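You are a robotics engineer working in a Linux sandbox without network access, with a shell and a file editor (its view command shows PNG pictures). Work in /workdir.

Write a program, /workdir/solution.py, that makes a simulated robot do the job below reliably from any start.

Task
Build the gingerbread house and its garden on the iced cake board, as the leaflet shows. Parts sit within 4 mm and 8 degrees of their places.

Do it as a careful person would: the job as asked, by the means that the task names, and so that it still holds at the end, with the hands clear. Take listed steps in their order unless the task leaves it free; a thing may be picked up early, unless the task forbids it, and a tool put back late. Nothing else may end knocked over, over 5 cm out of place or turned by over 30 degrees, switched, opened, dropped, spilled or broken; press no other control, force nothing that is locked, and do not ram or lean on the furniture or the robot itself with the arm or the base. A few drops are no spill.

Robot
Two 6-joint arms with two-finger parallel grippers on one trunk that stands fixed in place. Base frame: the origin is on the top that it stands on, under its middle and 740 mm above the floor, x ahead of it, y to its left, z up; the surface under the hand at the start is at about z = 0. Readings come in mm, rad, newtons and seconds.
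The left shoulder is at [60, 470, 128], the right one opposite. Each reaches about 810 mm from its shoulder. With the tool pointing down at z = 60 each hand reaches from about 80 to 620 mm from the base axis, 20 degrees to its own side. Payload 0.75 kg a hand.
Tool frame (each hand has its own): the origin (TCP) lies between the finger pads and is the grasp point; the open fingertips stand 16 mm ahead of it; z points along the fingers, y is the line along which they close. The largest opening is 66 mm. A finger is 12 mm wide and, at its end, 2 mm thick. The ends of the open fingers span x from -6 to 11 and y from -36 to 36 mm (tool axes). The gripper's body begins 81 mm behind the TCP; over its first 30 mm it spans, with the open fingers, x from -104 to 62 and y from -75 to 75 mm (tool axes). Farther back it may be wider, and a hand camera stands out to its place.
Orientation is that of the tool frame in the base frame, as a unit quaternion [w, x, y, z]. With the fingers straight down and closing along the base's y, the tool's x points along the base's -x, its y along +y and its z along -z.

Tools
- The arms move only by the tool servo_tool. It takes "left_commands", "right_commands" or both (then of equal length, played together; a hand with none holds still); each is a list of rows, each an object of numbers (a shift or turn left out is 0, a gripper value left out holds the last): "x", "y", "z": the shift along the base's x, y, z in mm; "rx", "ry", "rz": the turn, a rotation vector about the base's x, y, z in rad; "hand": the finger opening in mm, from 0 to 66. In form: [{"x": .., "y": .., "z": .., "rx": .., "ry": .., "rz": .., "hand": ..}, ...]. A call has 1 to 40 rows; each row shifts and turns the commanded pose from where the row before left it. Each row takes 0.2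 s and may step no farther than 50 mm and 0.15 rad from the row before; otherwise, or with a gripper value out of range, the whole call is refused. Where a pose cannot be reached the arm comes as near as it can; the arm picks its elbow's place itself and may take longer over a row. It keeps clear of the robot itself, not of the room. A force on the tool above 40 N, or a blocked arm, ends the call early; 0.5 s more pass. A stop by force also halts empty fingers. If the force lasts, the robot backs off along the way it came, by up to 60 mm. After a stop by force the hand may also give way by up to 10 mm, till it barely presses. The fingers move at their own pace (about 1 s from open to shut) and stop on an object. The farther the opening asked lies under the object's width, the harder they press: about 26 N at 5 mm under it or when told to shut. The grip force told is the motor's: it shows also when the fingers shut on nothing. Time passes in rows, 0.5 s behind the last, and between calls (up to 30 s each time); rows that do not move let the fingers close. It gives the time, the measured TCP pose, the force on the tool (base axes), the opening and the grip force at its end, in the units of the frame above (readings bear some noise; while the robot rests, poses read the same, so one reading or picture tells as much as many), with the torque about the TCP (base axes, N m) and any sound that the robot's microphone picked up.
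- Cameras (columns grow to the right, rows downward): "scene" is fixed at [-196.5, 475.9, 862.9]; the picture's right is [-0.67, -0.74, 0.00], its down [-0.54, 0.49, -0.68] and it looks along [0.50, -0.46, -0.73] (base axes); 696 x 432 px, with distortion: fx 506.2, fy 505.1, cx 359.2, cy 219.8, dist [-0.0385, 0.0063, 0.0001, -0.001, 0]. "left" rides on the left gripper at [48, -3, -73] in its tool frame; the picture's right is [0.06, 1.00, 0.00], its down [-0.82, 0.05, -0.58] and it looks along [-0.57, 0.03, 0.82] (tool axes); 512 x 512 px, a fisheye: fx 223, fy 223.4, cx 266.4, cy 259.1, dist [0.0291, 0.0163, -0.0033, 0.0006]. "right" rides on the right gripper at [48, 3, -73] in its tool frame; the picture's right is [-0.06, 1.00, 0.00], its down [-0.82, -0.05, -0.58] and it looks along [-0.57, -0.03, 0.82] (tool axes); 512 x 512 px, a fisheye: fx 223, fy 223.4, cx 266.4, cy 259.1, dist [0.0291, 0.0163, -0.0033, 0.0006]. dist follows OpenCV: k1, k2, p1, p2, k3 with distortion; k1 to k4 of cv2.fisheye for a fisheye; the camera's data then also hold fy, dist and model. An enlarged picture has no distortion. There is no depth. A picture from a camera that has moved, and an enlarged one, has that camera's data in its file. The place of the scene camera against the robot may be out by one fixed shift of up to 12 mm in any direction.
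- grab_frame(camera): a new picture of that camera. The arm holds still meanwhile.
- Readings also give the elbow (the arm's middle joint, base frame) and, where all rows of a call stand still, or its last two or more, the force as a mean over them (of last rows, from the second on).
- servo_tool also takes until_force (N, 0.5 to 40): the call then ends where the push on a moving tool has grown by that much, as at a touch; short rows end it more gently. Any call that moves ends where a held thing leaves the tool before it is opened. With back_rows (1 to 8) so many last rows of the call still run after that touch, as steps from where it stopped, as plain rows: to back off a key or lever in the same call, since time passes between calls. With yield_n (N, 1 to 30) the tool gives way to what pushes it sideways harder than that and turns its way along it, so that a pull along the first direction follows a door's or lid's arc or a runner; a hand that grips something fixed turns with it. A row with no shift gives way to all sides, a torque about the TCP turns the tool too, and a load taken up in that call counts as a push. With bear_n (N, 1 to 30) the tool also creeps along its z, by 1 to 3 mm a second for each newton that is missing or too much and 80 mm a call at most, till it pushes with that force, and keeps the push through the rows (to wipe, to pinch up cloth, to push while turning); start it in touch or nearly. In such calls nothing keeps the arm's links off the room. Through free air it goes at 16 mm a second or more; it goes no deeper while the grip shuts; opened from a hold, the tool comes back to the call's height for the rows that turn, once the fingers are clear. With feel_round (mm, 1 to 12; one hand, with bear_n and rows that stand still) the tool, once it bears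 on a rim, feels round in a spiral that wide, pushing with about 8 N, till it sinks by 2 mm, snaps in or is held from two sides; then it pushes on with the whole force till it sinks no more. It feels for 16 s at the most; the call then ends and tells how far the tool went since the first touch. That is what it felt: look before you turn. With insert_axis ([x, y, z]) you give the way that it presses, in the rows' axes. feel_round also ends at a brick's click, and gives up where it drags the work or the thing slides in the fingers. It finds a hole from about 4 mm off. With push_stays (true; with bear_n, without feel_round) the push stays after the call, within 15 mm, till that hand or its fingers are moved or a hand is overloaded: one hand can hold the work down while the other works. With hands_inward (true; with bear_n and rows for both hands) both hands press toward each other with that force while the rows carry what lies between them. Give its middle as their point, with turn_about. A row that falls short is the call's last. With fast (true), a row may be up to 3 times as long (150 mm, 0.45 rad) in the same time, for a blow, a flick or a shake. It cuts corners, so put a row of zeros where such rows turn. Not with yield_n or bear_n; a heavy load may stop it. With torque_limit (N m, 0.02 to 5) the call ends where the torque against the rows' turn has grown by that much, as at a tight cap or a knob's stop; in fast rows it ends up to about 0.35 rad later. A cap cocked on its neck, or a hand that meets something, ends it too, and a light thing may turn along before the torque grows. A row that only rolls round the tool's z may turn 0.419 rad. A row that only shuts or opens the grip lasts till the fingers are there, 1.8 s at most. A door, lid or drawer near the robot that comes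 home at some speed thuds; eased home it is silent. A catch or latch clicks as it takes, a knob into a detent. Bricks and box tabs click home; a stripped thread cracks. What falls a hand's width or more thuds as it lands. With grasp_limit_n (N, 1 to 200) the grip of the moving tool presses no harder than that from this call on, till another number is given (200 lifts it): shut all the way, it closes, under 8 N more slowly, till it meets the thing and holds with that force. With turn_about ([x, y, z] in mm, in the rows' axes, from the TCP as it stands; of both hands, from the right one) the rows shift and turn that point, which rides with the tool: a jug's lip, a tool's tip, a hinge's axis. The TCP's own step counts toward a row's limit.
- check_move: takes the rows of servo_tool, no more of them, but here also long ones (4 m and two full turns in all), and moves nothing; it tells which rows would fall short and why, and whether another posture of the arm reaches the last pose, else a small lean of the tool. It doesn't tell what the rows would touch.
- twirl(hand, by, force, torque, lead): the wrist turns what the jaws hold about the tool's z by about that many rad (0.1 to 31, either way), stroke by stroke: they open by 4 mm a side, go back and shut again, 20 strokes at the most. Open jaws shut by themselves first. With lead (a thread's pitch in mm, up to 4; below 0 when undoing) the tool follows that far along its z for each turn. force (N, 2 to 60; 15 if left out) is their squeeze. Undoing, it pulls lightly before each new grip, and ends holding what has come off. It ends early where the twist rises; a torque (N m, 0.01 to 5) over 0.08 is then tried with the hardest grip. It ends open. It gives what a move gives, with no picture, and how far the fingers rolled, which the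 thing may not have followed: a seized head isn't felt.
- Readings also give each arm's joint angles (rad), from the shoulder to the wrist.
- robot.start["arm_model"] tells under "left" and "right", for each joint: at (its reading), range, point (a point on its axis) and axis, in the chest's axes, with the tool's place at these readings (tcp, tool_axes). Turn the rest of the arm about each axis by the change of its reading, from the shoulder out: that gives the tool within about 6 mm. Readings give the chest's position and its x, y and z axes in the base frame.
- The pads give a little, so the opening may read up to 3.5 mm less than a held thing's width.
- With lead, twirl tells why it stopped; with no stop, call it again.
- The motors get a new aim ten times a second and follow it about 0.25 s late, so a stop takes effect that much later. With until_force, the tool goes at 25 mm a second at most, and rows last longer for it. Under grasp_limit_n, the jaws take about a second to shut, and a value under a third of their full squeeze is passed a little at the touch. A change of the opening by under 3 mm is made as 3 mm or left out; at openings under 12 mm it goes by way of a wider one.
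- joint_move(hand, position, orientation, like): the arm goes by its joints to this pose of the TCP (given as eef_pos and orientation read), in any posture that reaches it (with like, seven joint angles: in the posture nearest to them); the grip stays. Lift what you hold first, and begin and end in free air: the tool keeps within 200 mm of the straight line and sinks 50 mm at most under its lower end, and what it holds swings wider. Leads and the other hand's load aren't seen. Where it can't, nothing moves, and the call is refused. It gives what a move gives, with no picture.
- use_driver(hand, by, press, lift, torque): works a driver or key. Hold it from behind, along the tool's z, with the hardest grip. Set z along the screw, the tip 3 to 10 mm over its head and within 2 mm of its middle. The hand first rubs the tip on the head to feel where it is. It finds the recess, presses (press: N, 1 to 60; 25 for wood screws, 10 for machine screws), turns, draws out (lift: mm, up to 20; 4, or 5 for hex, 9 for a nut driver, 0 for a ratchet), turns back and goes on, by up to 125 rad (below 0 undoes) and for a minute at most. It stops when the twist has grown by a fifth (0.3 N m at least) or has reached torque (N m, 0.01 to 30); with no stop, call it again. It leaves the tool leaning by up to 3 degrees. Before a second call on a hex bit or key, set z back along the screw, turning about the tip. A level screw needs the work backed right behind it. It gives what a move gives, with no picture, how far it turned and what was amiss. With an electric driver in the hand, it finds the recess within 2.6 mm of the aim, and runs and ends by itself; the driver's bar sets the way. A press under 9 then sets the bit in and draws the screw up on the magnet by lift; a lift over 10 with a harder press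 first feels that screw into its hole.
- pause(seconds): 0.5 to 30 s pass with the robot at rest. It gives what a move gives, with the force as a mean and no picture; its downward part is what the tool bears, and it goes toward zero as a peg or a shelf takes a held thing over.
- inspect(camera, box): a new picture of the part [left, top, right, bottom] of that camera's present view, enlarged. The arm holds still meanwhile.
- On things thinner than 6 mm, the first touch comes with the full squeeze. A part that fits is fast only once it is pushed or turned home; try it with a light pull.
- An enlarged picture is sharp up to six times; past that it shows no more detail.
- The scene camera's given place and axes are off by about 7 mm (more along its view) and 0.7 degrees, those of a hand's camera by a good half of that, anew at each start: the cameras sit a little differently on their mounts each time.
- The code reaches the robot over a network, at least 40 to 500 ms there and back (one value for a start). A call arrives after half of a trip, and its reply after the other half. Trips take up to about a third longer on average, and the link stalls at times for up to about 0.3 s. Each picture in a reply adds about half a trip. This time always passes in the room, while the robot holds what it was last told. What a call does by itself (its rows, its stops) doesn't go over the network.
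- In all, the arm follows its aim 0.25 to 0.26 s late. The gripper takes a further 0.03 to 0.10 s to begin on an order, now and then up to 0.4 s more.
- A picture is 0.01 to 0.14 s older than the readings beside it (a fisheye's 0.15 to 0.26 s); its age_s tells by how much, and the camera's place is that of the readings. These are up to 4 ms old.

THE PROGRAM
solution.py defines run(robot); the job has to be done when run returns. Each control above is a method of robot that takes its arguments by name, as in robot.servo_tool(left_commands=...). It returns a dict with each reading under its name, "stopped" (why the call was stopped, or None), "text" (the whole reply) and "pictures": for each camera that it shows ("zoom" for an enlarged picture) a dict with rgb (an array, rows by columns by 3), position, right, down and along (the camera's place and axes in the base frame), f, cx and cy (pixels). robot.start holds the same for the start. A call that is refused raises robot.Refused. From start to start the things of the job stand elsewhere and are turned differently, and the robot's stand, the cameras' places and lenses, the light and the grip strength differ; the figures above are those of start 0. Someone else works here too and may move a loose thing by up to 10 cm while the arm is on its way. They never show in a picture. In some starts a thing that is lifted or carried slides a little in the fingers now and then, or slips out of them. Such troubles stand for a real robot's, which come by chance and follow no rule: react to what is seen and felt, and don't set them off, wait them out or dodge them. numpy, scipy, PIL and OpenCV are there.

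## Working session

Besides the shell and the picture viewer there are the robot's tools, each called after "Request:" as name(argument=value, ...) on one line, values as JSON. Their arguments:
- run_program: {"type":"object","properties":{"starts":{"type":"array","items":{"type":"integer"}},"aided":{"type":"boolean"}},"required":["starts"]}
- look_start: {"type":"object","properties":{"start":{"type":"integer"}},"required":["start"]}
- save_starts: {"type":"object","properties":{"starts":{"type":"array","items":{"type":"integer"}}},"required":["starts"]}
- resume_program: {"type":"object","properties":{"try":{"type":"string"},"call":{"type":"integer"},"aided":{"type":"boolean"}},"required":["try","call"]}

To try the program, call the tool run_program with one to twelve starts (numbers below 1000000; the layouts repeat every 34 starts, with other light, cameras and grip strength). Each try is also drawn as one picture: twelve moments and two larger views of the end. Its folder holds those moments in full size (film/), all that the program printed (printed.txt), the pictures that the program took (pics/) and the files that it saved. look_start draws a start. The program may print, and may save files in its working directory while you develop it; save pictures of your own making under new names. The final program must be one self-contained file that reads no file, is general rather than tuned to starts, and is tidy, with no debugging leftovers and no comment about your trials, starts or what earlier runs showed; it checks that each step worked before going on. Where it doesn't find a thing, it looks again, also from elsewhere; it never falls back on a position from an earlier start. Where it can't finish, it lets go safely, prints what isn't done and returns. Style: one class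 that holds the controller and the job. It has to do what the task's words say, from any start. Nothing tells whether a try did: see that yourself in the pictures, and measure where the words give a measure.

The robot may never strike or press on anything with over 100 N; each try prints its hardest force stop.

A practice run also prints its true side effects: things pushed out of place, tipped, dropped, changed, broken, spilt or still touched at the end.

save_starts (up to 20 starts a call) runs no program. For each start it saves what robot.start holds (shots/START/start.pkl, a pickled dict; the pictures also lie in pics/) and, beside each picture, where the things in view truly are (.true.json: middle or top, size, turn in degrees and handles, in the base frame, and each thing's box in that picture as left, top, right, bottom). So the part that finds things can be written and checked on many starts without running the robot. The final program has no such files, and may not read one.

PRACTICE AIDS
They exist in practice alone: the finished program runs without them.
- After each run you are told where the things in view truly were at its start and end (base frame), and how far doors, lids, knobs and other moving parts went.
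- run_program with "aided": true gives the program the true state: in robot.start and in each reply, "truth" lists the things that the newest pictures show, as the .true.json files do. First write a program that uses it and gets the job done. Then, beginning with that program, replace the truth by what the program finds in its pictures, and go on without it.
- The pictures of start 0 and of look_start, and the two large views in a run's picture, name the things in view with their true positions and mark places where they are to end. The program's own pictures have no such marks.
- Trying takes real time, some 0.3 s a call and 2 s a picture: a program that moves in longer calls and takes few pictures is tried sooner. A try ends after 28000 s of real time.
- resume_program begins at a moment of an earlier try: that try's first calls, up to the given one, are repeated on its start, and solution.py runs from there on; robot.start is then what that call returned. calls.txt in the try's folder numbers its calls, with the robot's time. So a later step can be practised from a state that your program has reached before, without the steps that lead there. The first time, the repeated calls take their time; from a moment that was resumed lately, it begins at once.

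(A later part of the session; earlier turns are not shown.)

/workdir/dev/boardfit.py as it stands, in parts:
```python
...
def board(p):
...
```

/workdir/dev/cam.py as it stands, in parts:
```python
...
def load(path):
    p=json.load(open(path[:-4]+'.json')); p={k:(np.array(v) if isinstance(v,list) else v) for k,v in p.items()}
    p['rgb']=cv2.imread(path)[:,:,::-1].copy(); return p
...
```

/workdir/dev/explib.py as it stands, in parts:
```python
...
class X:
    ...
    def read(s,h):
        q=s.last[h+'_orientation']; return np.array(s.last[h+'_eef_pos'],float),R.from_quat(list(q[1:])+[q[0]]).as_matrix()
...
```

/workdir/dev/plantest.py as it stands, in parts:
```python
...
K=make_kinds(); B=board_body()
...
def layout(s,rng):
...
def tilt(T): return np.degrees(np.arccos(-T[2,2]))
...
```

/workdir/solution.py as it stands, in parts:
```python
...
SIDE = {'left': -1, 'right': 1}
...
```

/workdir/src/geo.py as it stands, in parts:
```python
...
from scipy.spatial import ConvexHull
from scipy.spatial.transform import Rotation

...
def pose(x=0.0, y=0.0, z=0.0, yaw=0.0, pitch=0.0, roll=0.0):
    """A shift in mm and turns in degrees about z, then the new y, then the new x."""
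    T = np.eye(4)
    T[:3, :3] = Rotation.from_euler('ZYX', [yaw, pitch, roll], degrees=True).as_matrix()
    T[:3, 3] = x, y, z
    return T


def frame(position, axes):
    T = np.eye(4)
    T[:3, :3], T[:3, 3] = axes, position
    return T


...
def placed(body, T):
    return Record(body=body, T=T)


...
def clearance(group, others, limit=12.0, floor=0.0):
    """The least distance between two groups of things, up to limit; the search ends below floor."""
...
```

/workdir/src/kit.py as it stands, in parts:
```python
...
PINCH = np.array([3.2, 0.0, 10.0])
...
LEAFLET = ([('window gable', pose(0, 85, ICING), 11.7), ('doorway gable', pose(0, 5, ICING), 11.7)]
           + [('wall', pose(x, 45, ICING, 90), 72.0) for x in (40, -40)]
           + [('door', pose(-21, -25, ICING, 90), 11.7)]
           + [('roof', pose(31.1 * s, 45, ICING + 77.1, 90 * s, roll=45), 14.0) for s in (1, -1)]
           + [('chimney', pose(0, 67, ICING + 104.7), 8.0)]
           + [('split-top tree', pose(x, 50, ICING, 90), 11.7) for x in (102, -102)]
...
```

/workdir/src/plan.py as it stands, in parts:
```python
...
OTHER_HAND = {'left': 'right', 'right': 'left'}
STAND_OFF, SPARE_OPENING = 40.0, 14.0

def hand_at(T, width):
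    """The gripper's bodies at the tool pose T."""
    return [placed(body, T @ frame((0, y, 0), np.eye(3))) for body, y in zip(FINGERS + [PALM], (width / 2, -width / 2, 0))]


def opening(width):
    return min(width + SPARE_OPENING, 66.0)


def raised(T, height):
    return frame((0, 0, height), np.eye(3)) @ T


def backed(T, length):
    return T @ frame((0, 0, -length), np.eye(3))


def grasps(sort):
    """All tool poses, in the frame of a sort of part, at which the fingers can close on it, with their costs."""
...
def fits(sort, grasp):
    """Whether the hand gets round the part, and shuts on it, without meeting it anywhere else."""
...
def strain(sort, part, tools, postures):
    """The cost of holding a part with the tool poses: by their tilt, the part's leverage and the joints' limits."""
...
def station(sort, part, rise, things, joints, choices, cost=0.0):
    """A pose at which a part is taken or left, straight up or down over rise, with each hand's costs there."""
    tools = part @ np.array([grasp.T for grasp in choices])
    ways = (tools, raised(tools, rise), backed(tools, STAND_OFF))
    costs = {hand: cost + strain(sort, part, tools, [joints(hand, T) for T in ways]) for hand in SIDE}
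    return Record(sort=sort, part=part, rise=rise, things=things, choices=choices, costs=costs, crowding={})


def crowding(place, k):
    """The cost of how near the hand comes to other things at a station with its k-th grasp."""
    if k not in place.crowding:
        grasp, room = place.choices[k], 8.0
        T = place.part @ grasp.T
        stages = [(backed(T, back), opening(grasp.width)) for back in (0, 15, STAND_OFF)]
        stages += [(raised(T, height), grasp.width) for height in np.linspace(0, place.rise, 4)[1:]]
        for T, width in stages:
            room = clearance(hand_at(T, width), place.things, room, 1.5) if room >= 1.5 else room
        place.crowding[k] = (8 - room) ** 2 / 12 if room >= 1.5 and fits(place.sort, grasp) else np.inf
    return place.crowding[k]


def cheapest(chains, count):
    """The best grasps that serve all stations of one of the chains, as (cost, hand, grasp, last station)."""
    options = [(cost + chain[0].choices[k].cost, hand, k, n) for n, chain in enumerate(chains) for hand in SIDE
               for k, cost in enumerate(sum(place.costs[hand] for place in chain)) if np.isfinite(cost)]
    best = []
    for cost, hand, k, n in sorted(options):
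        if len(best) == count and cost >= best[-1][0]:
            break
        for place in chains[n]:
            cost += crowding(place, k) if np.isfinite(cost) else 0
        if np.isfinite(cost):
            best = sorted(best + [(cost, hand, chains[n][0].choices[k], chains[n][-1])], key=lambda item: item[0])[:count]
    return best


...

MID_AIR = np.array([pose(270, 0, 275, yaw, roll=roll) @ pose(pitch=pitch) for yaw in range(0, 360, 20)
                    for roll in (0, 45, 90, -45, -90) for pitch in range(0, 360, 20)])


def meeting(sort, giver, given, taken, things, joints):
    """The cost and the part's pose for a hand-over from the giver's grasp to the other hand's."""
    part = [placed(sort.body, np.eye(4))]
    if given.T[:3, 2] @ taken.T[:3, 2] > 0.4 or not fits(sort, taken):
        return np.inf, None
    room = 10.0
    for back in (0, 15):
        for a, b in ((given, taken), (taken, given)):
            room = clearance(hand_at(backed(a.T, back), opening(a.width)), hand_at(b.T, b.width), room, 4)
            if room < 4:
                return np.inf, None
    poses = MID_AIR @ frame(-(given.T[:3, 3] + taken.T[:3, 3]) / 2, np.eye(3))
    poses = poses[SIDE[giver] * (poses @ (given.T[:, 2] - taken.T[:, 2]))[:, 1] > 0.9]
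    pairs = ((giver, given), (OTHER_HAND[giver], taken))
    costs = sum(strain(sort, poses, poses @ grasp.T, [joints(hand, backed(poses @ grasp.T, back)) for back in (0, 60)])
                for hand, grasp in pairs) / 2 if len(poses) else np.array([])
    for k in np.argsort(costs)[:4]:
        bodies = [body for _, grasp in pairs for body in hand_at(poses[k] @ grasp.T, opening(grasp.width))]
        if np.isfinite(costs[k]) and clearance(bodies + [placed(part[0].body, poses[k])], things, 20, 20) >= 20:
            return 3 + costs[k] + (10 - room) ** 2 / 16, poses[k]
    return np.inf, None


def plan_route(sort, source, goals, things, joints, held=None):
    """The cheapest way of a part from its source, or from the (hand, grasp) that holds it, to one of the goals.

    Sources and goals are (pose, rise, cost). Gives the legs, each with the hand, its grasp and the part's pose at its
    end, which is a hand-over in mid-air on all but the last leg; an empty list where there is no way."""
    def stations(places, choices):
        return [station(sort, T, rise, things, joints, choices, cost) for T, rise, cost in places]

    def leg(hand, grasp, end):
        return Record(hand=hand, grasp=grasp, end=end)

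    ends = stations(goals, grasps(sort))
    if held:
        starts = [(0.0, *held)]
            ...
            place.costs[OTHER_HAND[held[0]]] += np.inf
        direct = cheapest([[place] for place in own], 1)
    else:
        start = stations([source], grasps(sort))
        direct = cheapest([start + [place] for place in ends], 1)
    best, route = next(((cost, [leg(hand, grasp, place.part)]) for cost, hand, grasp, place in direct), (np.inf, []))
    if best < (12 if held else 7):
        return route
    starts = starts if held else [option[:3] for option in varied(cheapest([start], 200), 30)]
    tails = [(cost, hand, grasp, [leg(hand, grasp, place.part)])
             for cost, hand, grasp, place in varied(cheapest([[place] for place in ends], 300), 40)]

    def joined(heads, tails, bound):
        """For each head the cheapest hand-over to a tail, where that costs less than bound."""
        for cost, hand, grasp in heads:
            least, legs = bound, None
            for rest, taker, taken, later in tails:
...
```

```bash
cd /workdir/dev && export OMP_NUM_THREADS=1 OPENBLAS_NUM_THREADS=1; (timeout 550 python3 plantest.py 6 7 8 9 10 11 12 > ../tmp/p1.txt &  timeout 550 python3 plantest.py 13 14 15 16 17 18 19 > ../tmp/p2.txt; wait); cat ../tmp/p1.txt ../tmp/p2.txt; cat ../runs/008_start3/calls.txt | head -8; python3 - <<'E'
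import pickle
L=pickle.load(open('/workdir/runs/008_start3/log.pkl','rb'))
for n,k,r in L[1:6]: print(n,{a:str(b)[:80] for a,b in k.items()},list(r),r['text'][:900],{c:(p['rgb'].shape,p['f']) for c,p in r['pictures'].items()},'\n')
z=[(k['box'],r['pictures']['zoom']['rgb'].shape,r['pictures']['zoom']['f']) for n,k,r in L if n=='inspect']
print(z[:8])
E
```

```text
6 [300.   5.] -91 wind:l15/15 door:l0/0 wall:l29/29(6s) wall:l0/0 door:r15/15 roof:l59/15 roof:l15/39 chim:r29/29 spli:r0/0 spli:rl29/45(6s) poin:r0/0 poin:rl29/45(11s) fenc:r0/0 fenc:r0/0 loll:r15/15 cane:r0/0 cane:r0/0 31s
7 [263.  27.] 176 wind:l15/15 door:l0/0 wall:l0/0 wall:l0/0 door:l45/45 roof:l30/37 roof:l30/23 chim:r15/15 spli:r0/0 spli:r0/0 poin:r0/0 poin:r0/0 fenc:NONE(18s) fenc:NONE(17s) loll:r15/15 cane:rl45/45 cane:rl45/45 55s
8 [310.  10.] -90 wind:l15/15 door:l0/0 wall:l30/29(6s) wall:l0/0 door:r15/15 roof:l59/15 roof:l15/30 chim:r15/15 spli:r0/0 spli:rl29/45(6s) poin:r0/0 poin:rl29/45(10s) fenc:r0/0 fenc:r0/0 loll:r15/15 cane:r0/0 cane:r0/0 29s
9 [320.   0.] -90 wind:l15/15 door:l0/0 wall:l29/29(5s) wall:l0/0 door:r15/15 roof:l59/15 roof:l45/0 chim:r29/29 spli:r0/0 spli:rl29/45(6s) poin:r0/0 poin:rl29/45(10s) fenc:r0/0 fenc:r0/0 loll:r15/15 cane:r0/0 cane:r0/0 29s
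10 [298.   0.] -89 wind:l15/15 door:l0/0 wall:l29/29(6s) wall:l0/0 door:r15/15 roof:l59/27 roof:l15/53 chim:r15/15 spli:r0/0 spli:r45/45 poin:r0/0 poin:rl29/45(10s) fenc:r0/0 fenc:r0/0 loll:r15/15 cane:r0/0 cane:r0/0 23s
11 [299.  18.] -88 wind:l15/15 door:l0/0 wall:l15/15 wall:l0/0 door:r15/15 roof:l45/41 roof:l29/14 chim:r29/29 spli:r0/0 spli:rl29/45(6s) poin:r0/0 poin:rl29/45(10s) fenc:r0/0 fenc:r0/0 loll:r15/15 cane:r0/0 cane:r0/0 23s
12 [310. -36.] -92 wind:l15/15 door:l15/15 wall:l29/30(5s) wall:l0/0 door:r15/15 roof:NONE roof:l15/30 chim:r29/30 spli:r0/0 spli:r29/30 poin:r0/0 poin:rl29/45(10s) fenc:r0/0 fenc:r0/0 loll:r0/0 cane:r0/0 cane:r0/0 25s
13 [263.   6.] -167 wind:l45/45(4s) door:l0/0 wall:l0/0 wall:l15/15 door:r0/0 roof:l15/30 roof:l59/15 chim:r15/15 spli:r0/0 spli:r0/0 poin:r0/0(4s) poin:r0/0 fenc:r0/0 fenc:r29/29 loll:r15/15 cane:r15/15 cane:r29/29 16s
14 [300.   4.] -92 wind:l15/15 door:l0/0 wall:l29/30(6s) wall:l0/0 door:r15/15 roof:NONE roof:l15/39 chim:r30/30 spli:r0/0 spli:rl29/45(6s) poin:r0/0 poin:rl29/45(11s) fenc:r0/0 fenc:r15/15 loll:r15/15 cane:r0/0 cane:r0/0 34s
15 [319.   3.] -89 wind:l15/15 door:l0/0 wall:l29/29(6s) wall:l0/0 door:r15/15 roof:l59/15 roof:l15/30 chim:r15/15 spli:r0/0 spli:rl29/45(6s) poin:r0/0 poin:rl29/45(11s) fenc:r0/0 fenc:r0/0 loll:r15/15 cane:r0/0 cane:r0/0 30s
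1 0.8 s joint_move
2 1.6 s joint_move
3 4.1 s servo_tool
4 5.5 s servo_tool
5 8.0 s servo_tool
6 8.1 s grab_frame
7 8.2 s inspect
8 11.7 s servo_tool
joint_move {'hand': 'left', 'position': '[348.5, 64.5, 212.0]', 'orientation': '[-0.004, 0.0, 1.0, 0.005]', 'like': '[0.953, 0.543, 0.0, 0.834, 0.0, 1.778, 0.951]'} ['stopped', 'text', 'clock', 'left_eef_pos', 'left_orientation', 'left_ft_force', 'left_wrist_torque', 'left_width', 'left_grasp_force', 'left_joint angles', 'left_elbow', 'right_eef_pos', 'right_orientation', 'right_ft_force', 'right_wrist_torque', 'right_width', 'right_grasp_force', 'right_joint angles', 'right_elbow', 'chest position', 'chest axes', 'truth', 'pictures'] clock: 0.8
left_eef_pos: [348.6, 64.4, 208.1]
left_orientation: [-0.006, 0.0, 1.0, 0.01]
left_ft_force: [-1.3, 3.9, 1.3]
left_wrist_torque: [0.04, 0.04, 0.01]
left_width: 66.0
left_grasp_force: 0.0
left_joint angles: [0.953, 0.55, 0.0, 0.836, 0.0, 1.778, 0.951]
left_elbow: [180.1, 301.0, 352.8]
right_eef_pos: [363.2, -269.1, 251.3]
right_orientation: [-0.004, 0.0, 1.0, -0.003]
right_ft_force: [1.4, -0.9, 0.6]
right_wrist_torque: [-0.11, 0.17, 0.0]
right_width: 66.0
right_grasp_force: 0.0
right_joint angles: [0.585, 0.024, 0.0, 1.464, 0.0, 1.663, 0.583]
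right_elbow: [116.0, -433.0, 425.9]
chest position: [-0.1, -0.0, 127.9]
chest axes: [[1.0, 0.0, 0.0], [0.0, 1.0, 0.0], [0.0, 0.0, 1.0]] {} 

joint_move {'hand': 'right', 'position': '[363.2, -269.1, 251.3]', 'orientation': '[-0.004, 0.0, 1.0, -0.003]', 'like': '[0.585, 0.024, 0.0, 1.464, 0.0, 1.663, 0.583]'} ['stopped', 'text', 'clock', 'left_eef_pos', 'left_orientation', 'left_ft_force', 'left_wrist_torque', 'left_width', 'left_grasp_force', 'left_joint angles', 'left_elbow', 'right_eef_pos', 'right_orientation', 'right_ft_force', 'right_wrist_torque', 'right_width', 'right_grasp_force', 'right_joint angles', 'right_elbow', 'chest position', 'chest axes', 'truth', 'pictures'] clock: 1.6
left_eef_pos: [348.7, 64.6, 207.5]
left_orientation: [-0.007, 0.0, 1.0, 0.011]
left_ft_force: [2.7, -3.5, 5.7]
left_wrist_torque: [0.27, 0.16, 0.04]
left_width: 66.0
left_grasp_force: 0.1
left_joint angles: [0.953, 0.55, 0.0, 0.838, 0.0, 1.778, 0.951]
left_elbow: [180.1, 301.0, 352.8]
right_eef_pos: [363.6, -268.8, 250.5]
right_orientation: [-0.005, 0.0, 1.0, -0.003]
right_ft_force: [0.6, 0.4, 3.5]
right_wrist_torque: [-0.01, 0.03, 0.0]
right_width: 66.0
right_grasp_force: 0.1
right_joint angles: [0.585, 0.026, 0.0, 1.464, 0.002, 1.663, 0.583]
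right_elbow: [116.0, -433.0, 425.9]
chest position: [-0.1, -0.0, 127.9]
chest axes: [[1.0, 0.0, 0.0], [0.0, 1.0, 0.0], [0.0, 0.0, 1.0]] {} 

servo_tool {'left_commands': "[{'x': 6.747410371759827, 'y': 33.910882494471906, 'z': 19.112466145486593, 'rx'"} ['stopped', 'text', 'clock', 'left_eef_pos', 'left_orientation', 'left_ft_force', 'left_wrist_torque', 'left_width', 'left_grasp_force', 'left_joint angles', 'left_elbow', 'right_eef_pos', 'right_orientation', 'right_ft_force', 'right_wrist_torque', 'right_width', 'right_grasp_force', 'right_joint angles', 'right_elbow', "left joints allow a turn about the tool's z of", 'chest position', 'chest axes', 'truth', 'pictures'] clock: 4.1
left_eef_pos: [302.2, 327.7, 281.6]
left_orientation: [-0.011, 0.002, 1.0, 0.008]
left_ft_force: [8.4, -6.0, 7.3]
left_wrist_torque: [0.1, 0.09, 0.01]
left_width: 66.0
left_grasp_force: 0.0
left_joint angles: [0.532, -0.229, 0.0, 1.641, -0.002, 1.758, 0.529]
left_elbow: [52.0, 475.1, 434.1]
right_eef_pos: [363.4, -268.7, 249.8]
right_orientation: [-0.006, -0.001, 1.0, -0.004]
right_ft_force: [-0.3, 0.3, 2.9]
right_wrist_torque: [0.0, -0.01, 0.03]
right_width: 66.0
right_grasp_force: 0.0
right_joint angles: [0.585, 0.028, 0.0, 1.466, 0.002, 1.663, 0.583]
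right_elbow: [116.0, -433.0, 425.9]
left joints allow a turn about the tool's z of: [3.491, -2.443]
chest position: [-0.1, -0.0, 127.9]
chest axes: [[1.0, 0.0, 0.0], [0.0, 1.0, 0.0], [0.0, 0.0, 1.0]] {} 

servo_tool {'right_commands': "[{'x': -19.85430807620321, 'y': -20.828069478897532, 'z': 15.497609975605144, 'r"} ['stopped', 'text', 'clock', 'left_eef_pos', 'left_orientation', 'left_ft_force', 'left_wrist_torque', 'left_width', 'left_grasp_force', 'left_joint angles', 'left_elbow', 'right_eef_pos', 'right_orientation', 'right_ft_force', 'right_wrist_torque', 'right_width', 'right_grasp_force', 'right_joint angles', 'right_elbow', "right joints allow a turn about the tool's z of", 'chest position', 'chest axes', 'truth', 'pictures'] clock: 5.5
left_eef_pos: [302.0, 328.2, 281.8]
left_orientation: [-0.011, 0.002, 1.0, 0.007]
left_ft_force: [7.9, -5.7, 4.6]
left_wrist_torque: [-0.02, -0.04, 0.01]
left_width: 66.0
left_grasp_force: 0.0
left_joint angles: [0.532, -0.23, 0.0, 1.641, -0.002, 1.758, 0.527]
left_elbow: [50.7, 474.9, 434.1]
right_eef_pos: [302.8, -327.0, 284.5]
right_orientation: [-0.008, -0.002, 1.0, -0.003]
right_ft_force: [8.1, 6.0, 4.4]
right_wrist_torque: [0.17, -0.32, -0.05]
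right_width: 66.0
right_grasp_force: 0.0
right_joint angles: [0.532, -0.23, 0.0, 1.632, 0.002, 1.758, 0.527]
right_elbow: [51.1, -475.0, 434.0]
right joints allow a turn about the tool's z of: [2.443, -3.491]
chest position: [-0.1, -0.0, 127.9]
chest axes: [[1.0, 0.0, 0.0], [0.0, 1.0, 0.0], [0.0, 0.0, 1.0]] {} 

servo_tool {'left_commands': "[{'x': 10.360649459536319, 'y': -27.990928593086096, 'z': -12.566708708636156, '"} ['stopped', 'text', 'clock', 'left_eef_pos', 'left_orientation', 'left_ft_force', 'left_mean force', 'left_wrist_torque', 'left_width', 'left_grasp_force', 'left_joint angles', 'left_elbow', 'right_eef_pos', 'right_orientation', 'right_ft_force', 'right_mean force', 'right_wrist_torque', 'right_width', 'right_grasp_force', 'right_joint angles', 'right_elbow', "left joints allow a turn about the tool's z of", 'chest position', 'chest axes', 'truth', 'pictures'] clock: 8.0
left_eef_pos: [300.7, 122.2, 164.9]
left_orientation: [-0.008, 0.42, 0.908, 0.004]
left_ft_force: [-6.9, 10.5, -2.6]
left_mean force: [-6.7, 9.69, -3.27]
left_wrist_torque: [0.22, 0.12, 0.01]
left_width: 66.0
left_grasp_force: 0.0
left_joint angles: [0.965, 0.241, 0.0, 1.466, 0.0, 1.452, 0.099]
left_elbow: [134.2, 364.0, 405.0]
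right_eef_pos: [302.5, -327.4, 284.3]
right_orientation: [-0.009, -0.002, 1.0, -0.004]
right_ft_force: [7.3, 6.2, 3.2]
right_mean force: [7.2, 5.15, 3.45]
right_wrist_torque: [0.12, -0.31, -0.02]
right_width: 66.0
right_grasp_force: 0.1
right_joint angles: [0.531, -0.23, 0.0, 1.634, 0.002, 1.759, 0.527]
right_elbow: [51.1, -475.0, 434.0]
left joints allow a turn about the tool's z of: [3.142, -2.967]
chest position: [-0.1, -0.0, 127.9]
chest axes: [[1.0, 0.0, 0.0], [0.0, 1.0, 0.0], [0.0, 0.0, 1.0]] {} 

[([156, 100, 376, 320], (512, 512, 3), 400.7), ([156, 100, 376, 320], (512, 512, 3), 400.7), ([156, 100, 376, 320], (512, 512, 3), 400.7), ([156, 100, 376, 320], (512, 512, 3), 400.7), ([156, 100, 376, 320], (512, 512, 3), 400.7), ([156, 100, 376, 320], (512, 512, 3), 400.7), ([156, 100, 376, 320], (512, 512, 3), 400.7), ([156, 100, 376, 320], (512, 512, 3), 400.7)]/workdir/dev/plantest.py:27: RuntimeWarning: invalid value encountered in arccos
  def tilt(T): return np.degrees(np.arccos(-T[2,2]))
Traceback (most recent call last):
  File "/workdir/dev/plantest.py", line 38, in <module>
    out.append(n[:4]+':'+(''.join(l.hand[0] for l in r)+'%d/%d'%(tilt(p.T@r[0].grasp.T),tilt(r[-1].end@r[-1].grasp.T)) if r else 'NONE')+('(%ds)'%(time.time()-t) if time.time()-t>4 else ''))
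                                                        ~~~~~~~^~~~~~~~~~~~~~~~~~~~~~~~~~~~~~~~~~~~~~~~~~~~~~~~~~~~~~~
ValueError: cannot convert float NaN to integer
```

```bash
cd /workdir && python3 - <<'E'
s=open('src/plan.py').read()
a=s.index("def cheapest("); b=s.index("MID_AIR =")
s=s[:a]+'''def alike(a, b, scale):
    return np.abs((a.T - b.T)[:3] / [0.4, 0.4, 0.4, 12]).max() < scale


def cheapest(chains, count):
    """The best unlike grasps that serve all stations of one of the chains, as (cost, hand, grasp, last station)."""
    options = [(cost + chain[0].choices[k].cost, hand, k, n) for n, chain in enumerate(chains) for hand in SIDE
               for k, cost in enumerate(sum(place.costs[hand] for place in chain)) if np.isfinite(cost)]
    best = []
    for cost, hand, k, n in sorted(options):
        grasp = chains[n][0].choices[k]
        if len(best) == count and cost >= best[-1][0]:
            break
        if not any(old[0] <= cost + 1 and old[1] == hand and alike(old[2], grasp, 1) for old in best) or count == 1:
            for place in chains[n]:
                cost += crowding(place, k) if np.isfinite(cost) else 0
            if np.isfinite(cost):
                best = sorted(best + [(cost, hand, grasp, chains[n][-1])], key=lambda item: item[0])[:count]
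    return best


'''+s[b:]
a=s.index("    starts = starts if held")
s=s[:a]+'''    starts = starts if held else [option[:3] for option in cheapest([start], 80)]
    tails = [(cost, hand, grasp, [leg(hand, grasp, place.part)])
             for cost, hand, grasp, place in cheapest([[place] for place in ends], 100)]

    def onward(cost, hand, grasp, tails, bound):
        """The cheapest hand-over from a grasp to one of the tails, if that costs less than bound in all."""
        legs = None
        for rest, taker, taken, later in tails:
            if taker != hand and cost + rest + 4 < bound:
                more, where = meeting(sort, hand, grasp, taken, things, joints)
                if cost + more + rest < bound:
                    bound, legs = cost + more + rest, [leg(hand, grasp, where)] + later
        return bound, hand, grasp, legs

    for last_round in (False, True):
        for head in starts:
            best, _, _, legs = onward(*head, tails, best)
            route = legs or route
        if route or last_round:
            return route
        middles = []
        for grasp in sorted(grasps(sort), key=lambda grasp: grasp.cost):
            if not any(alike(grasp, old, 2) for old in middles) and fits(sort, grasp):
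                middles.append(grasp)
        tails = [onward(grasp.cost, hand, grasp, tails[:20], np.inf) for grasp in middles for hand in SIDE]
        tails = sorted((tail for tail in tails if tail[3]), key=lambda tail: tail[0])
'''
open('src/plan.py','w').write(s)
s=open('dev/plantest.py').read()
s=s.replace("np.arccos(-T[2,2])","np.arccos(np.clip(-T[2,2],-1,1))")
open('dev/plantest.py','w').write(s)
E
cd dev; export OMP_NUM_THREADS=1 OPENBLAS_NUM_THREADS=1; (timeout 550 python3 plantest.py 7 12 16 17 > ../tmp/p1.txt &  timeout 550 python3 plantest.py 14 18 19 1 > ../tmp/p2.txt; wait); cat ../tmp/p1.txt ../tmp/p2.txt
```

```text
7 [263.  27.] 176 wind:l15/15 door:l0/0 wall:l0/0 wall:l0/0 door:l45/45 roof:l30/37 roof:l30/23 chim:r15/15 spli:r0/0 spli:r0/0 poin:r0/0 poin:r0/0 fenc:NONE(7s) fenc:NONE(7s) loll:r15/15 cane:rl29/45 cane:rl45/29 30s
12 [310. -36.] -92 wind:l15/15 door:l15/15 wall:l29/30(4s) wall:l0/0 door:r15/15 roof:lr45/60 roof:l15/30 chim:r29/30 spli:r0/0 spli:r29/30 poin:r0/0 poin:rl45/30(9s) fenc:r0/0 fenc:r0/0 loll:r0/0 cane:r0/0 cane:r0/0 22s
16 [274.  18.] 5 wind:l0/0 door:l0/0 wall:l0/0 wall:l0/0 door:r15/14 roof:l15/29 roof:l15/29 chim:r29/29 spli:r15/14 spli:r0/0 poin:r29/29 poin:r0/0 fenc:r0/0 fenc:r0/0 loll:r15/14 cane:r0/0 cane:r0/0 9s
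17 [266. -40.] -15 wind:l0/0 door:l0/0 wall:l0/0 wall:l0/0 door:r15/15 roof:lr15/45 roof:l15/30 chim:r29/29 spli:r0/0 spli:r0/0 poin:r15/15 poin:r0/0 fenc:r0/0 fenc:r0/0 loll:r0/0 cane:r0/0 cane:r0/0 12s
14 [300.   4.] -92 wind:l15/15 door:l0/0 wall:l29/30(6s) wall:l0/0 door:r15/15 roof:lrl15/30(7s) roof:l15/39 chim:r30/30 spli:r0/0 spli:rl29/45 poin:r0/0 poin:rl45/30(8s) fenc:r0/0 fenc:r15/15 loll:r15/15 cane:r0/0 cane:r0/0 31s
18 [325.  20.] -91 wind:l15/15 door:l0/0 wall:l29/29(5s) wall:l0/0 door:r15/15 roof:l59/15 roof:l45/21 chim:r29/29 spli:r0/0 spli:rl29/45 poin:r0/0 poin:rl45/29(7s) fenc:r0/0 fenc:r15/15 loll:r0/0 cane:r0/0 cane:r0/0 22s
19 [313. -51.] -90 wind:l29/29 door:l15/15 wall:lr75/0(4s) wall:l15/15 door:r15/15 roof:l59/27 roof:l15/32 chim:r29/29 spli:r0/0 spli:r15/15 poin:r0/0 poin:r29/29 fenc:r0/0 fenc:r0/0 loll:r0/0 cane:r0/0 cane:r0/0 15s
1 [324.   8.] -86 wind:l15/15 door:l0/0 wall:l29/30(4s) wall:l0/0 door:r15/15 roof:l59/27 roof:l15/30 chim:r15/15 spli:r0/0 spli:rl29/45 poin:r0/0 poin:rl45/30(6s) fenc:r0/0 fenc:r0/0 loll:r15/15 cane:r0/0 cane:r0/0 19s
```

```bash
cd /workdir/dev && cat > t.py <<'E'
from plantest import *
import plan
s=7; rng=np.random.default_rng(s); board,parts,fixed=layout(s,rng); joints=backward; done=[]
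for n,G,e in LEAFLET:
    p=[p for p in parts if p.name==n and not any(p is d for d in done)][0]
    if n=='fence':
        things=fixed+[board]+[q for q in parts if q is not p]; k=K[n]
        st=station(k,p.T,22,things,joints,grasps(k)); ends=[station(k,board.T@G@tw,16,things,joints,grasps(k)) for tw in k.twins]
        def show(o,T): return '%s c%.1f p(%.0f,%.0f) a%.0f f%d'%(o[1][0],o[0],*(o[2].T@np.r_[PINCH,1])[[0,2]],np.degrees(np.arctan2(o[2].T[0,2],-o[2].T[2,2])),np.sign(o[2].T[1,1]))
        A=cheapest([[st]],80); Z=cheapest([[x] for x in ends],100)
        print(len(A),[show(o,p.T) for o in A]); print(len(Z),[show(o,p.T) for o in Z])
        print(ends[0].part[:3,3])
        break
    p.T=board.T@G; done.append(p)
E
python3 t.py
```

```text
55 ['r c0.3 p(-8,25) a0 f1', 'r c0.3 p(-8,25) a0 f-1', 'r c0.3 p(8,25) a0 f1', 'r c0.3 p(8,25) a0 f-1', 'r c1.6 p(24,25) a0 f1', 'r c1.6 p(24,25) a0 f-1', 'r c1.6 p(-24,25) a0 f1', 'r c1.6 p(-24,25) a0 f-1', 'r c1.8 p(-4,21) a0 f-1', 'r c1.8 p(4,21) a0 f-1', 'r c1.8 p(4,21) a0 f1', 'r c1.8 p(-4,21) a0 f1', 'r c2.0 p(-8,21) a0 f-1', 'r c2.0 p(8,21) a0 f-1', 'r c2.0 p(8,21) a0 f1', 'r c2.0 p(-8,21) a0 f1', 'r c2.1 p(-8,25) a30 f1', 'r c2.2 p(8,25) a30 f1', 'r c2.2 p(8,25) a-30 f1', 'r c2.3 p(8,25) a-30 f-1', 'r c2.3 p(-8,25) a-30 f1', 'r c2.3 p(-8,25) a-30 f-1', 'r c2.9 p(4,21) a-15 f-1', 'r c2.9 p(-4,21) a15 f1', 'r c2.9 p(4,21) a-15 f1', 'r c2.9 p(-20,21) a0 f-1', 'r c2.9 p(-20,21) a0 f1', 'r c2.9 p(20,21) a0 f1', 'r c3.3 p(-24,21) a0 f1', 'r c3.3 p(-24,21) a0 f-1', 'r c3.3 p(24,21) a0 f-1', 'r c3.3 p(24,21) a0 f1', 'r c3.4 p(-24,25) a-30 f1', 'r c3.5 p(24,25) a-30 f-1', 'r c3.6 p(24,25) a-30 f1', 'r c3.7 p(24,25) a30 f1', 'r c3.7 p(-24,25) a-30 f-1', 'r c4.1 p(20,21) a-15 f-1', 'r c4.1 p(20,21) a-15 f1', 'r c4.3 p(-8,21) a30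 f1', 'r c4.4 p(-8,21) a-30 f1', 'r c4.4 p(8,21) a-30 f1', 'r c4.4 p(8,21) a-30 f-1', 'r c4.5 p(-12,21) a-30 f1', 'r c4.6 p(12,21) a30 f1', 'r c4.6 p(-12,21) a-30 f-1', 'r c5.3 p(20,21) a-30 f1', 'r c5.3 p(20,21) a-30 f-1', 'r c5.5 p(24,21) a30 f1', 'r c5.5 p(-24,21) a-30 f-1', 'r c5.5 p(-24,21) a-30 f1', 'r c5.6 p(-20,21) a-30 f-1', 'r c5.6 p(-20,21) a-30 f1', 'r c5.6 p(24,21) a-30 f1', 'r c5.7 p(24,21) a-30 f-1']
100 ['l c1.2 p(4,21) a0 f1', 'l c1.2 p(4,21) a0 f-1', 'l c1.2 p(-4,21) a0 f1', 'l c1.2 p(-4,21) a0 f-1', 'l c1.2 p(-4,21) a0 f1', 'l c1.2 p(-4,21) a0 f-1', 'l c1.2 p(4,21) a0 f1', 'l c1.2 p(4,21) a0 f-1', 'l c2.3 p(-4,21) a15 f1', 'l c2.3 p(-4,21) a15 f1', 'l c2.3 p(-4,21) a15 f-1', 'l c2.3 p(-4,21) a15 f-1', 'l c2.3 p(4,21) a-15 f1', 'l c2.3 p(4,21) a-15 f-1', 'l c2.3 p(4,21) a-15 f1', 'l c2.3 p(4,21) a-15 f-1', 'l c2.4 p(-20,21) a0 f-1', 'l c2.4 p(20,21) a0 f1', 'l c2.4 p(20,21) a0 f-1', 'l c2.4 p(20,21) a0 f-1', 'l c2.4 p(-20,21) a0 f1', 'l c2.4 p(-20,21) a0 f-1', 'l c2.4 p(20,21) a0 f1', 'l c2.4 p(-20,21) a0 f1', 'l c2.6 p(4,21) a-30 f1', 'l c2.6 p(4,21) a-30 f-1', 'l c2.6 p(-4,21) a30 f1', 'l c2.6 p(-4,21) a30 f-1', 'l c2.6 p(-4,21) a30 f1', 'l c2.6 p(-4,21) a30 f-1', 'l c2.6 p(4,21) a-30 f-1', 'l c2.6 p(4,21) a-30 f1', 'l c2.8 p(-24,25) a30 f1', 'l c2.8 p(-24,25) a30 f-1', 'l c2.8 p(24,25) a-30 f1', 'l c2.8 p(24,25) a-30 f-1', 'l c2.8 p(-8,21) a30 f-1', 'l c2.8 p(8,21) a-30 f1', 'l c2.8 p(-8,21) a30 f-1', 'l c2.8 p(8,21) a-30 f1', 'l c2.9 p(-8,21) a30 f1', 'l c2.9 p(8,21) a-30 f-1', 'l c2.9 p(-8,21) a30 f1', 'l c2.9 p(8,21) a-30 f-1', 'l c2.9 p(-24,25) a-30 f-1', 'l c2.9 p(24,25) a30 f-1', 'l c2.9 p(-24,25) a-30 f1', 'l c2.9 p(0,21) a-30 f1', 'l c2.9 p(0,21) a-30 f-1', 'l c2.9 p(-0,21) a30 f-1', 'l c2.9 p(-0,21) a30 f-1', 'l c2.9 p(-0,21) a30 f1', 'l c2.9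 p(0,21) a-30 f1', 'l c2.9 p(0,21) a-30 f-1', 'l c2.9 p(-0,21) a30 f1', 'l c3.0 p(-8,21) a-30 f-1', 'l c3.0 p(-8,21) a-30 f1', 'l c3.0 p(8,21) a30 f-1', 'l c3.0 p(8,21) a30 f1', 'l c3.0 p(-8,21) a-30 f1', 'l c3.0 p(8,21) a30 f-1', 'l c3.0 p(8,21) a30 f1', 'l c3.0 p(-8,21) a-30 f-1', 'l c3.1 p(0,17) a0 f-1', 'l c3.1 p(0,17) a0 f1', 'l c3.1 p(0,17) a0 f1', 'l c3.1 p(0,17) a0 f-1', 'l c3.2 p(-4,17) a0 f1', 'l c3.2 p(-4,17) a0 f-1', 'l c3.2 p(4,17) a0 f1', 'l c3.2 p(4,17) a0 f-1', 'l c3.2 p(4,17) a0 f1', 'l c3.2 p(-4,17) a0 f1', 'l c3.2 p(-4,17) a0 f-1', 'l c3.2 p(4,17) a0 f-1', 'l c3.2 p(-4,21) a-30 f1', 'l c3.2 p(-4,21) a-30 f-1', 'l c3.2 p(4,21) a30 f-1', 'l c3.2 p(-4,21) a-30 f1', 'l c3.2 p(4,21) a30 f1', 'l c3.2 p(4,21) a30 f-1', 'l c3.2 p(4,21) a30 f1', 'l c3.2 p(-4,21) a-30 f-1', 'l c3.2 p(0,17) a-15 f1', 'l c3.2 p(-0,17) a15 f1', 'l c3.2 p(0,17) a15 f-1', 'l c3.2 p(0,17) a-15 f-1', 'l c3.2 p(-0,17) a15 f1', 'l c3.2 p(0,17) a15 f-1', 'l c3.2 p(0,17) a-15 f1', 'l c3.2 p(0,17) a-15 f-1', 'l c3.3 p(-12,21) a-30 f-1', 'l c3.3 p(12,21) a30 f1', 'l c3.3 p(-12,21) a-30 f1', 'l c3.3 p(12,21) a30 f-1', 'l c3.3 p(12,21) a30 f1', 'l c3.3 p(-12,21) a-30 f-1', 'l c3.3 p(-12,21) a-30 f1', 'l c3.3 p(12,21) a30 f-1', 'l c3.3 p(4,17) a15 f1']
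[190.03 130.34  14.  ]
```

```bash
cd /workdir && python3 - <<'E'
s=open('src/plan.py').read()
a=s.index("def alike(")
s=s[:a]+'''MID_AIR = np.array([pose(270, 0, 275, yaw, roll=roll) @ pose(pitch=pitch) for yaw in range(0, 360, 20)
                    for roll in (0, 45, 90, -45, -90) for pitch in range(0, 360, 20)])
HAND_BALLS = np.array([(3, 0, 11, 7), (0, 0, -12, 13), (0, 0, -48, 29), (42, 0, -86, 16), (-67, 0, -115, 32)])


def meeting(sort, giver, given, taken, things, joints):
    """The cost and the part's pose for a hand-over from the giver's grasp to the other hand's."""
    room = 10.0
    for back in (0, 15):
        for a, b in ((given, taken), (taken, given)):
            room = clearance(hand_at(backed(a.T, back), opening(a.width)), hand_at(b.T, b.width), room, 4)
            if room < 4:
                return np.inf, None
    poses = MID_AIR @ frame(-(given.T[:3, 3] + taken.T[:3, 3]) / 2, np.eye(3))
    poses = poses[np.argsort(-SIDE[giver] * (poses @ (given.T[:, 2] - taken.T[:, 2]))[:, 1])[:400]]
    pairs = ((giver, given), (OTHER_HAND[giver], taken))
    costs = sum(strain(sort, poses, poses @ grasp.T, [joints(hand, backed(poses @ grasp.T, back)) for back in (0, 60)])
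                for hand, grasp in pairs) / 2
    for k in np.argsort(costs)[:4]:
        bodies = [body for _, grasp in pairs for body in hand_at(poses[k] @ grasp.T, opening(grasp.width))]
        if np.isfinite(costs[k]) and clearance(bodies + [placed(sort.body, poses[k])], things, 20, 20) >= 20:
            return HAND_OVER_COST + costs[k] + (10 - room) ** 2 / 16, poses[k]
    return np.inf, None


def hand_over_bounds(choices):
    """For each two grasps, about the least that a hand-over between them costs."""
    tools = np.array([grasp.T for grasp in choices])
    balls = (tools @ np.c_[HAND_BALLS[:, :3], np.ones(len(HAND_BALLS))].T)[:, :3].transpose(2, 0, 1)
    room = np.full((len(tools), len(tools)), 10.0)
    for a, first in zip(balls, HAND_BALLS[:, 3]):
        for b, second in zip(balls, HAND_BALLS[:, 3]):
            room = np.minimum(room, cdist(a, b) - first - second)
    facing = tools[:, :3, 2] @ tools[:, :3, 2].T
    return np.where((room > 2) & (facing < 0.4), HAND_OVER_COST + 1.5 - facing + (10 - room) ** 2 / 16, np.inf)


def plan_route(sort, source, goals, things, joints, held=None):
    """The cheapest way of a part from its source, or from the (hand, grasp) that holds it, to one of the goals.

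    Sources and goals are (pose, rise, cost). Gives the legs, each with the hand, its grasp and the part's pose at its
    end, which is a hand-over in mid-air on all but the last leg; an empty list where there is no way.
    The graph of grasps begins with hopeful costs; those on its best path are worked out till that path holds."""
    choices = grasps(sort) + ([held[1]] if held else [])
    places = [station(sort, T, rise, things, joints, choices, cost) for T, rise, cost in goals + [source]]
    start, own, swaps, met = places.pop(), np.array([grasp.cost for grasp in choices]), None, {}
    if held:
        start.costs = {hand: np.r_[np.full(len(own) - 1, np.inf), 0 if hand == held[0] else np.inf] for hand in SIDE}
        start.checked = {len(own) - 1}
    best, route = np.inf, []
    for patience in np.arange(0, 8, 0.01):
        paths = []
        for hand in SIDE:
            reached, trail = start.costs[hand] + own, []
            while len(trail) < 4:
                ends = reached + np.array([place.costs[hand] for place in places])
                paths.append((ends.min(), hand, *np.unravel_index(ends.argmin(), ends.shape), trail))
                live = np.nonzero(reached + HAND_OVER_COST + 2 < min(path[0] for path in paths))[0]
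                if not len(live):
                    break
                swaps = swaps or dict(zip(SIDE, np.tile(hand_over_bounds(choices), (2, 1, 1))))
                steps = reached[live, None] + swaps[hand][live]
                reached, trail, hand = steps.min(0) + own, trail + [live[steps.argmin(0)]], OTHER_HAND[hand]
        bound, hand, goal, k, trail = min(paths, key=lambda path: path[0])
        if best <= bound + patience:
            break
        legs = [Record(hand=hand, k=k, end=places[goal].part)]
        for earlier in trail[::-1]:
            legs.insert(0, Record(hand=OTHER_HAND[legs[0].hand], k=earlier[legs[0].k]))
        cost = bound + check_station(start, legs[0].k) + check_station(places[goal], k)
        for leg in legs[1:]:
            own[leg.k] += 0 if fits(sort, choices[leg.k]) else np.inf
            cost += 0 if np.isfinite(own[leg.k]) else np.inf
        for leg, later in zip(legs, legs[1:]):
            key = (leg.hand, leg.k, later.k)
            if key not in met and np.isfinite(cost):
                more, met[key] = meeting(sort, leg.hand, choices[leg.k], choices[later.k], things, joints)
                cost, swaps[leg.hand][key[1:]] = cost + more - swaps[leg.hand][key[1:]], more
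            leg.end = met.get(key)
        if cost < best:
            best, route = cost, [Record(hand=leg.hand, grasp=choices[leg.k], end=leg.end, cost=cost) for leg in legs]
    return route
'''
a=s.index("def crowding("); b=s.index("MID_AIR =")
s=s[:a]+'''def check_station(place, k):
    """Adds to a station's costs how near the hand comes to other things with the k-th grasp; gives what it adds."""
    if k in place.checked:
        return 0.0
    grasp, room = place.choices[k], 8.0
    T = place.part @ grasp.T
    stages = [(backed(T, back), opening(grasp.width)) for back in (0, 15, STAND_OFF)]
    stages += [(raised(T, height), grasp.width) for height in np.linspace(0, place.rise, 4)[1:]]
    for T, width in stages:
        room = clearance(hand_at(T, width), place.things, room, 1.5) if room >= 1.5 else room
    cost = (8 - room) ** 2 / 14 if room >= 1.5 and fits(place.sort, grasp) else np.inf
    place.checked.add(k)
    for costs in place.costs.values():
        costs[k] += cost
    return cost


'''+s[b:]
s=s.replace("crowding={})","checked=set())").replace("STAND_OFF, SPARE_OPENING = 40.0, 14.0","STAND_OFF, SPARE_OPENING, HAND_OVER_COST = 40.0, 14.0, 3.0")
open('src/plan.py','w').write(s)
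s=open('src/geo.py').read()
s=s.replace("from scipy.spatial.transform","from scipy.spatial.distance import cdist\nfrom scipy.spatial.transform")
open('src/geo.py','w').write(s)
s=open('dev/plantest.py').read()
s=s.replace("'%d/%d'%(tilt(p.T@r[0].grasp.T),tilt(r[-1].end@r[-1].grasp.T))","'%.0f/%.0f=%.0f'%(tilt(p.T@r[0].grasp.T),tilt(r[-1].end@r[-1].grasp.T),r[0].cost)").replace("n[:4]","n[:2]")
open('dev/plantest.py','w').write(s)
E
cd dev; export OMP_NUM_THREADS=1 OPENBLAS_NUM_THREADS=1; (timeout 550 python3 plantest.py 7 12 0 17 > ../tmp/p1.txt &  timeout 550 python3 plantest.py 14 13 19 1 > ../tmp/p2.txt; wait); cat ../tmp/p1.txt ../tmp/p2.txt
```

```text
7 [263.  27.] 176 wi:l15/15=0 do:l0/0=0 wa:l0/0=1 wa:l0/0=1 do:l45/45=3 ro:l30/38=3 ro:l30/23=3 ch:r15/15=1 sp:r0/0=0 sp:r0/0=0 po:r0/0=3 po:r0/0=3 fe:rl30/45=12(4s) fe:rl45/30=11(5s) lo:r15/15=0 ca:rl30/45=10 ca:rl45/30=10 17s
12 [310. -36.] -92 wi:l15/15=1 do:l15/15=0 wa:l30/30=13 wa:l0/0=2 do:r15/15=1 ro:lrl15/30=17 ro:l15/30=1 ch:r30/30=1 sp:r0/0=0 sp:r30/30=3 po:r0/0=3 po:NONE fe:r0/0=1 fe:r0/0=1 lo:r0/0=0 ca:r0/0=0 ca:r0/0=0 12s
0 [264. -55.] -174 wi:lr30/45=7 do:l15/15=1 wa:l30/30=14 wa:l30/30=13(4s) do:r15/15=1 ro:l15/33=1 ro:r45/21=3 ch:r30/30=1 sp:r0/0=0 sp:r0/0=0 po:r0/0=3 po:r0/0=3 fe:r0/0=1 fe:r15/15=2 lo:r0/0=0 ca:r0/0=0 ca:r0/0=0 14s
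17 [266. -40.] -15 wi:l0/0=0 do:l0/0=0 wa:l0/0=1 wa:l0/0=1 do:r15/15=1 ro:lr15/45=12 ro:l15/30=1 ch:r30/30=2 sp:r0/0=0 sp:r0/0=0 po:r15/15=4 po:r0/0=3 fe:r0/0=1 fe:r0/0=1 lo:r0/0=0 ca:r0/0=0 ca:r0/0=0 6s
14 [300.   4.] -92 wi:l15/15=0 do:l0/0=0 wa:l30/30=13 wa:l0/0=1 do:r15/15=1 ro:lrl15/30=15 ro:l15/39=1 ch:r30/30=2 sp:r0/0=0 sp:rl45/30=9 po:r0/0=3 po:NONE fe:r0/0=1 fe:r15/15=2 lo:r15/15=0 ca:r0/0=0 ca:r0/0=0 15s
13 [263.   6.] -167 wi:lr30/45=7 do:l0/0=0 wa:l0/0=2 wa:l15/15=3 do:r0/0=1 ro:l15/30=1 ro:l60/15=4 ch:r15/15=1 sp:r0/0=0 sp:r0/0=0 po:r0/0=3 po:r0/0=3 fe:r0/0=1 fe:r30/30=3 lo:r15/15=0 ca:r15/15=1 ca:r30/30=2 7s
19 [313. -51.] -90 wi:l30/30=1 do:l15/15=0 wa:lr60/15=12 wa:l15/15=3 do:r15/15=1 ro:l60/28=5 ro:l15/33=1 ch:r30/30=1 sp:r0/0=0 sp:r15/15=2 po:r0/0=3 po:NONE fe:r0/0=1 fe:r0/0=1 lo:r0/0=0 ca:r0/0=0 ca:r0/0=0 12s
1 [324.   8.] -86 wi:l15/15=0 do:l0/0=0 wa:l30/30=13 wa:l0/0=1 do:r15/15=1 ro:l60/28=5 ro:l15/30=1 ch:r15/15=1 sp:r0/0=0 sp:rl45/30=9 po:r0/0=3 po:rl30/45=11 fe:r0/0=1 fe:r0/0=1 lo:r15/15=0 ca:r0/0=0 ca:r0/0=0 12s
```

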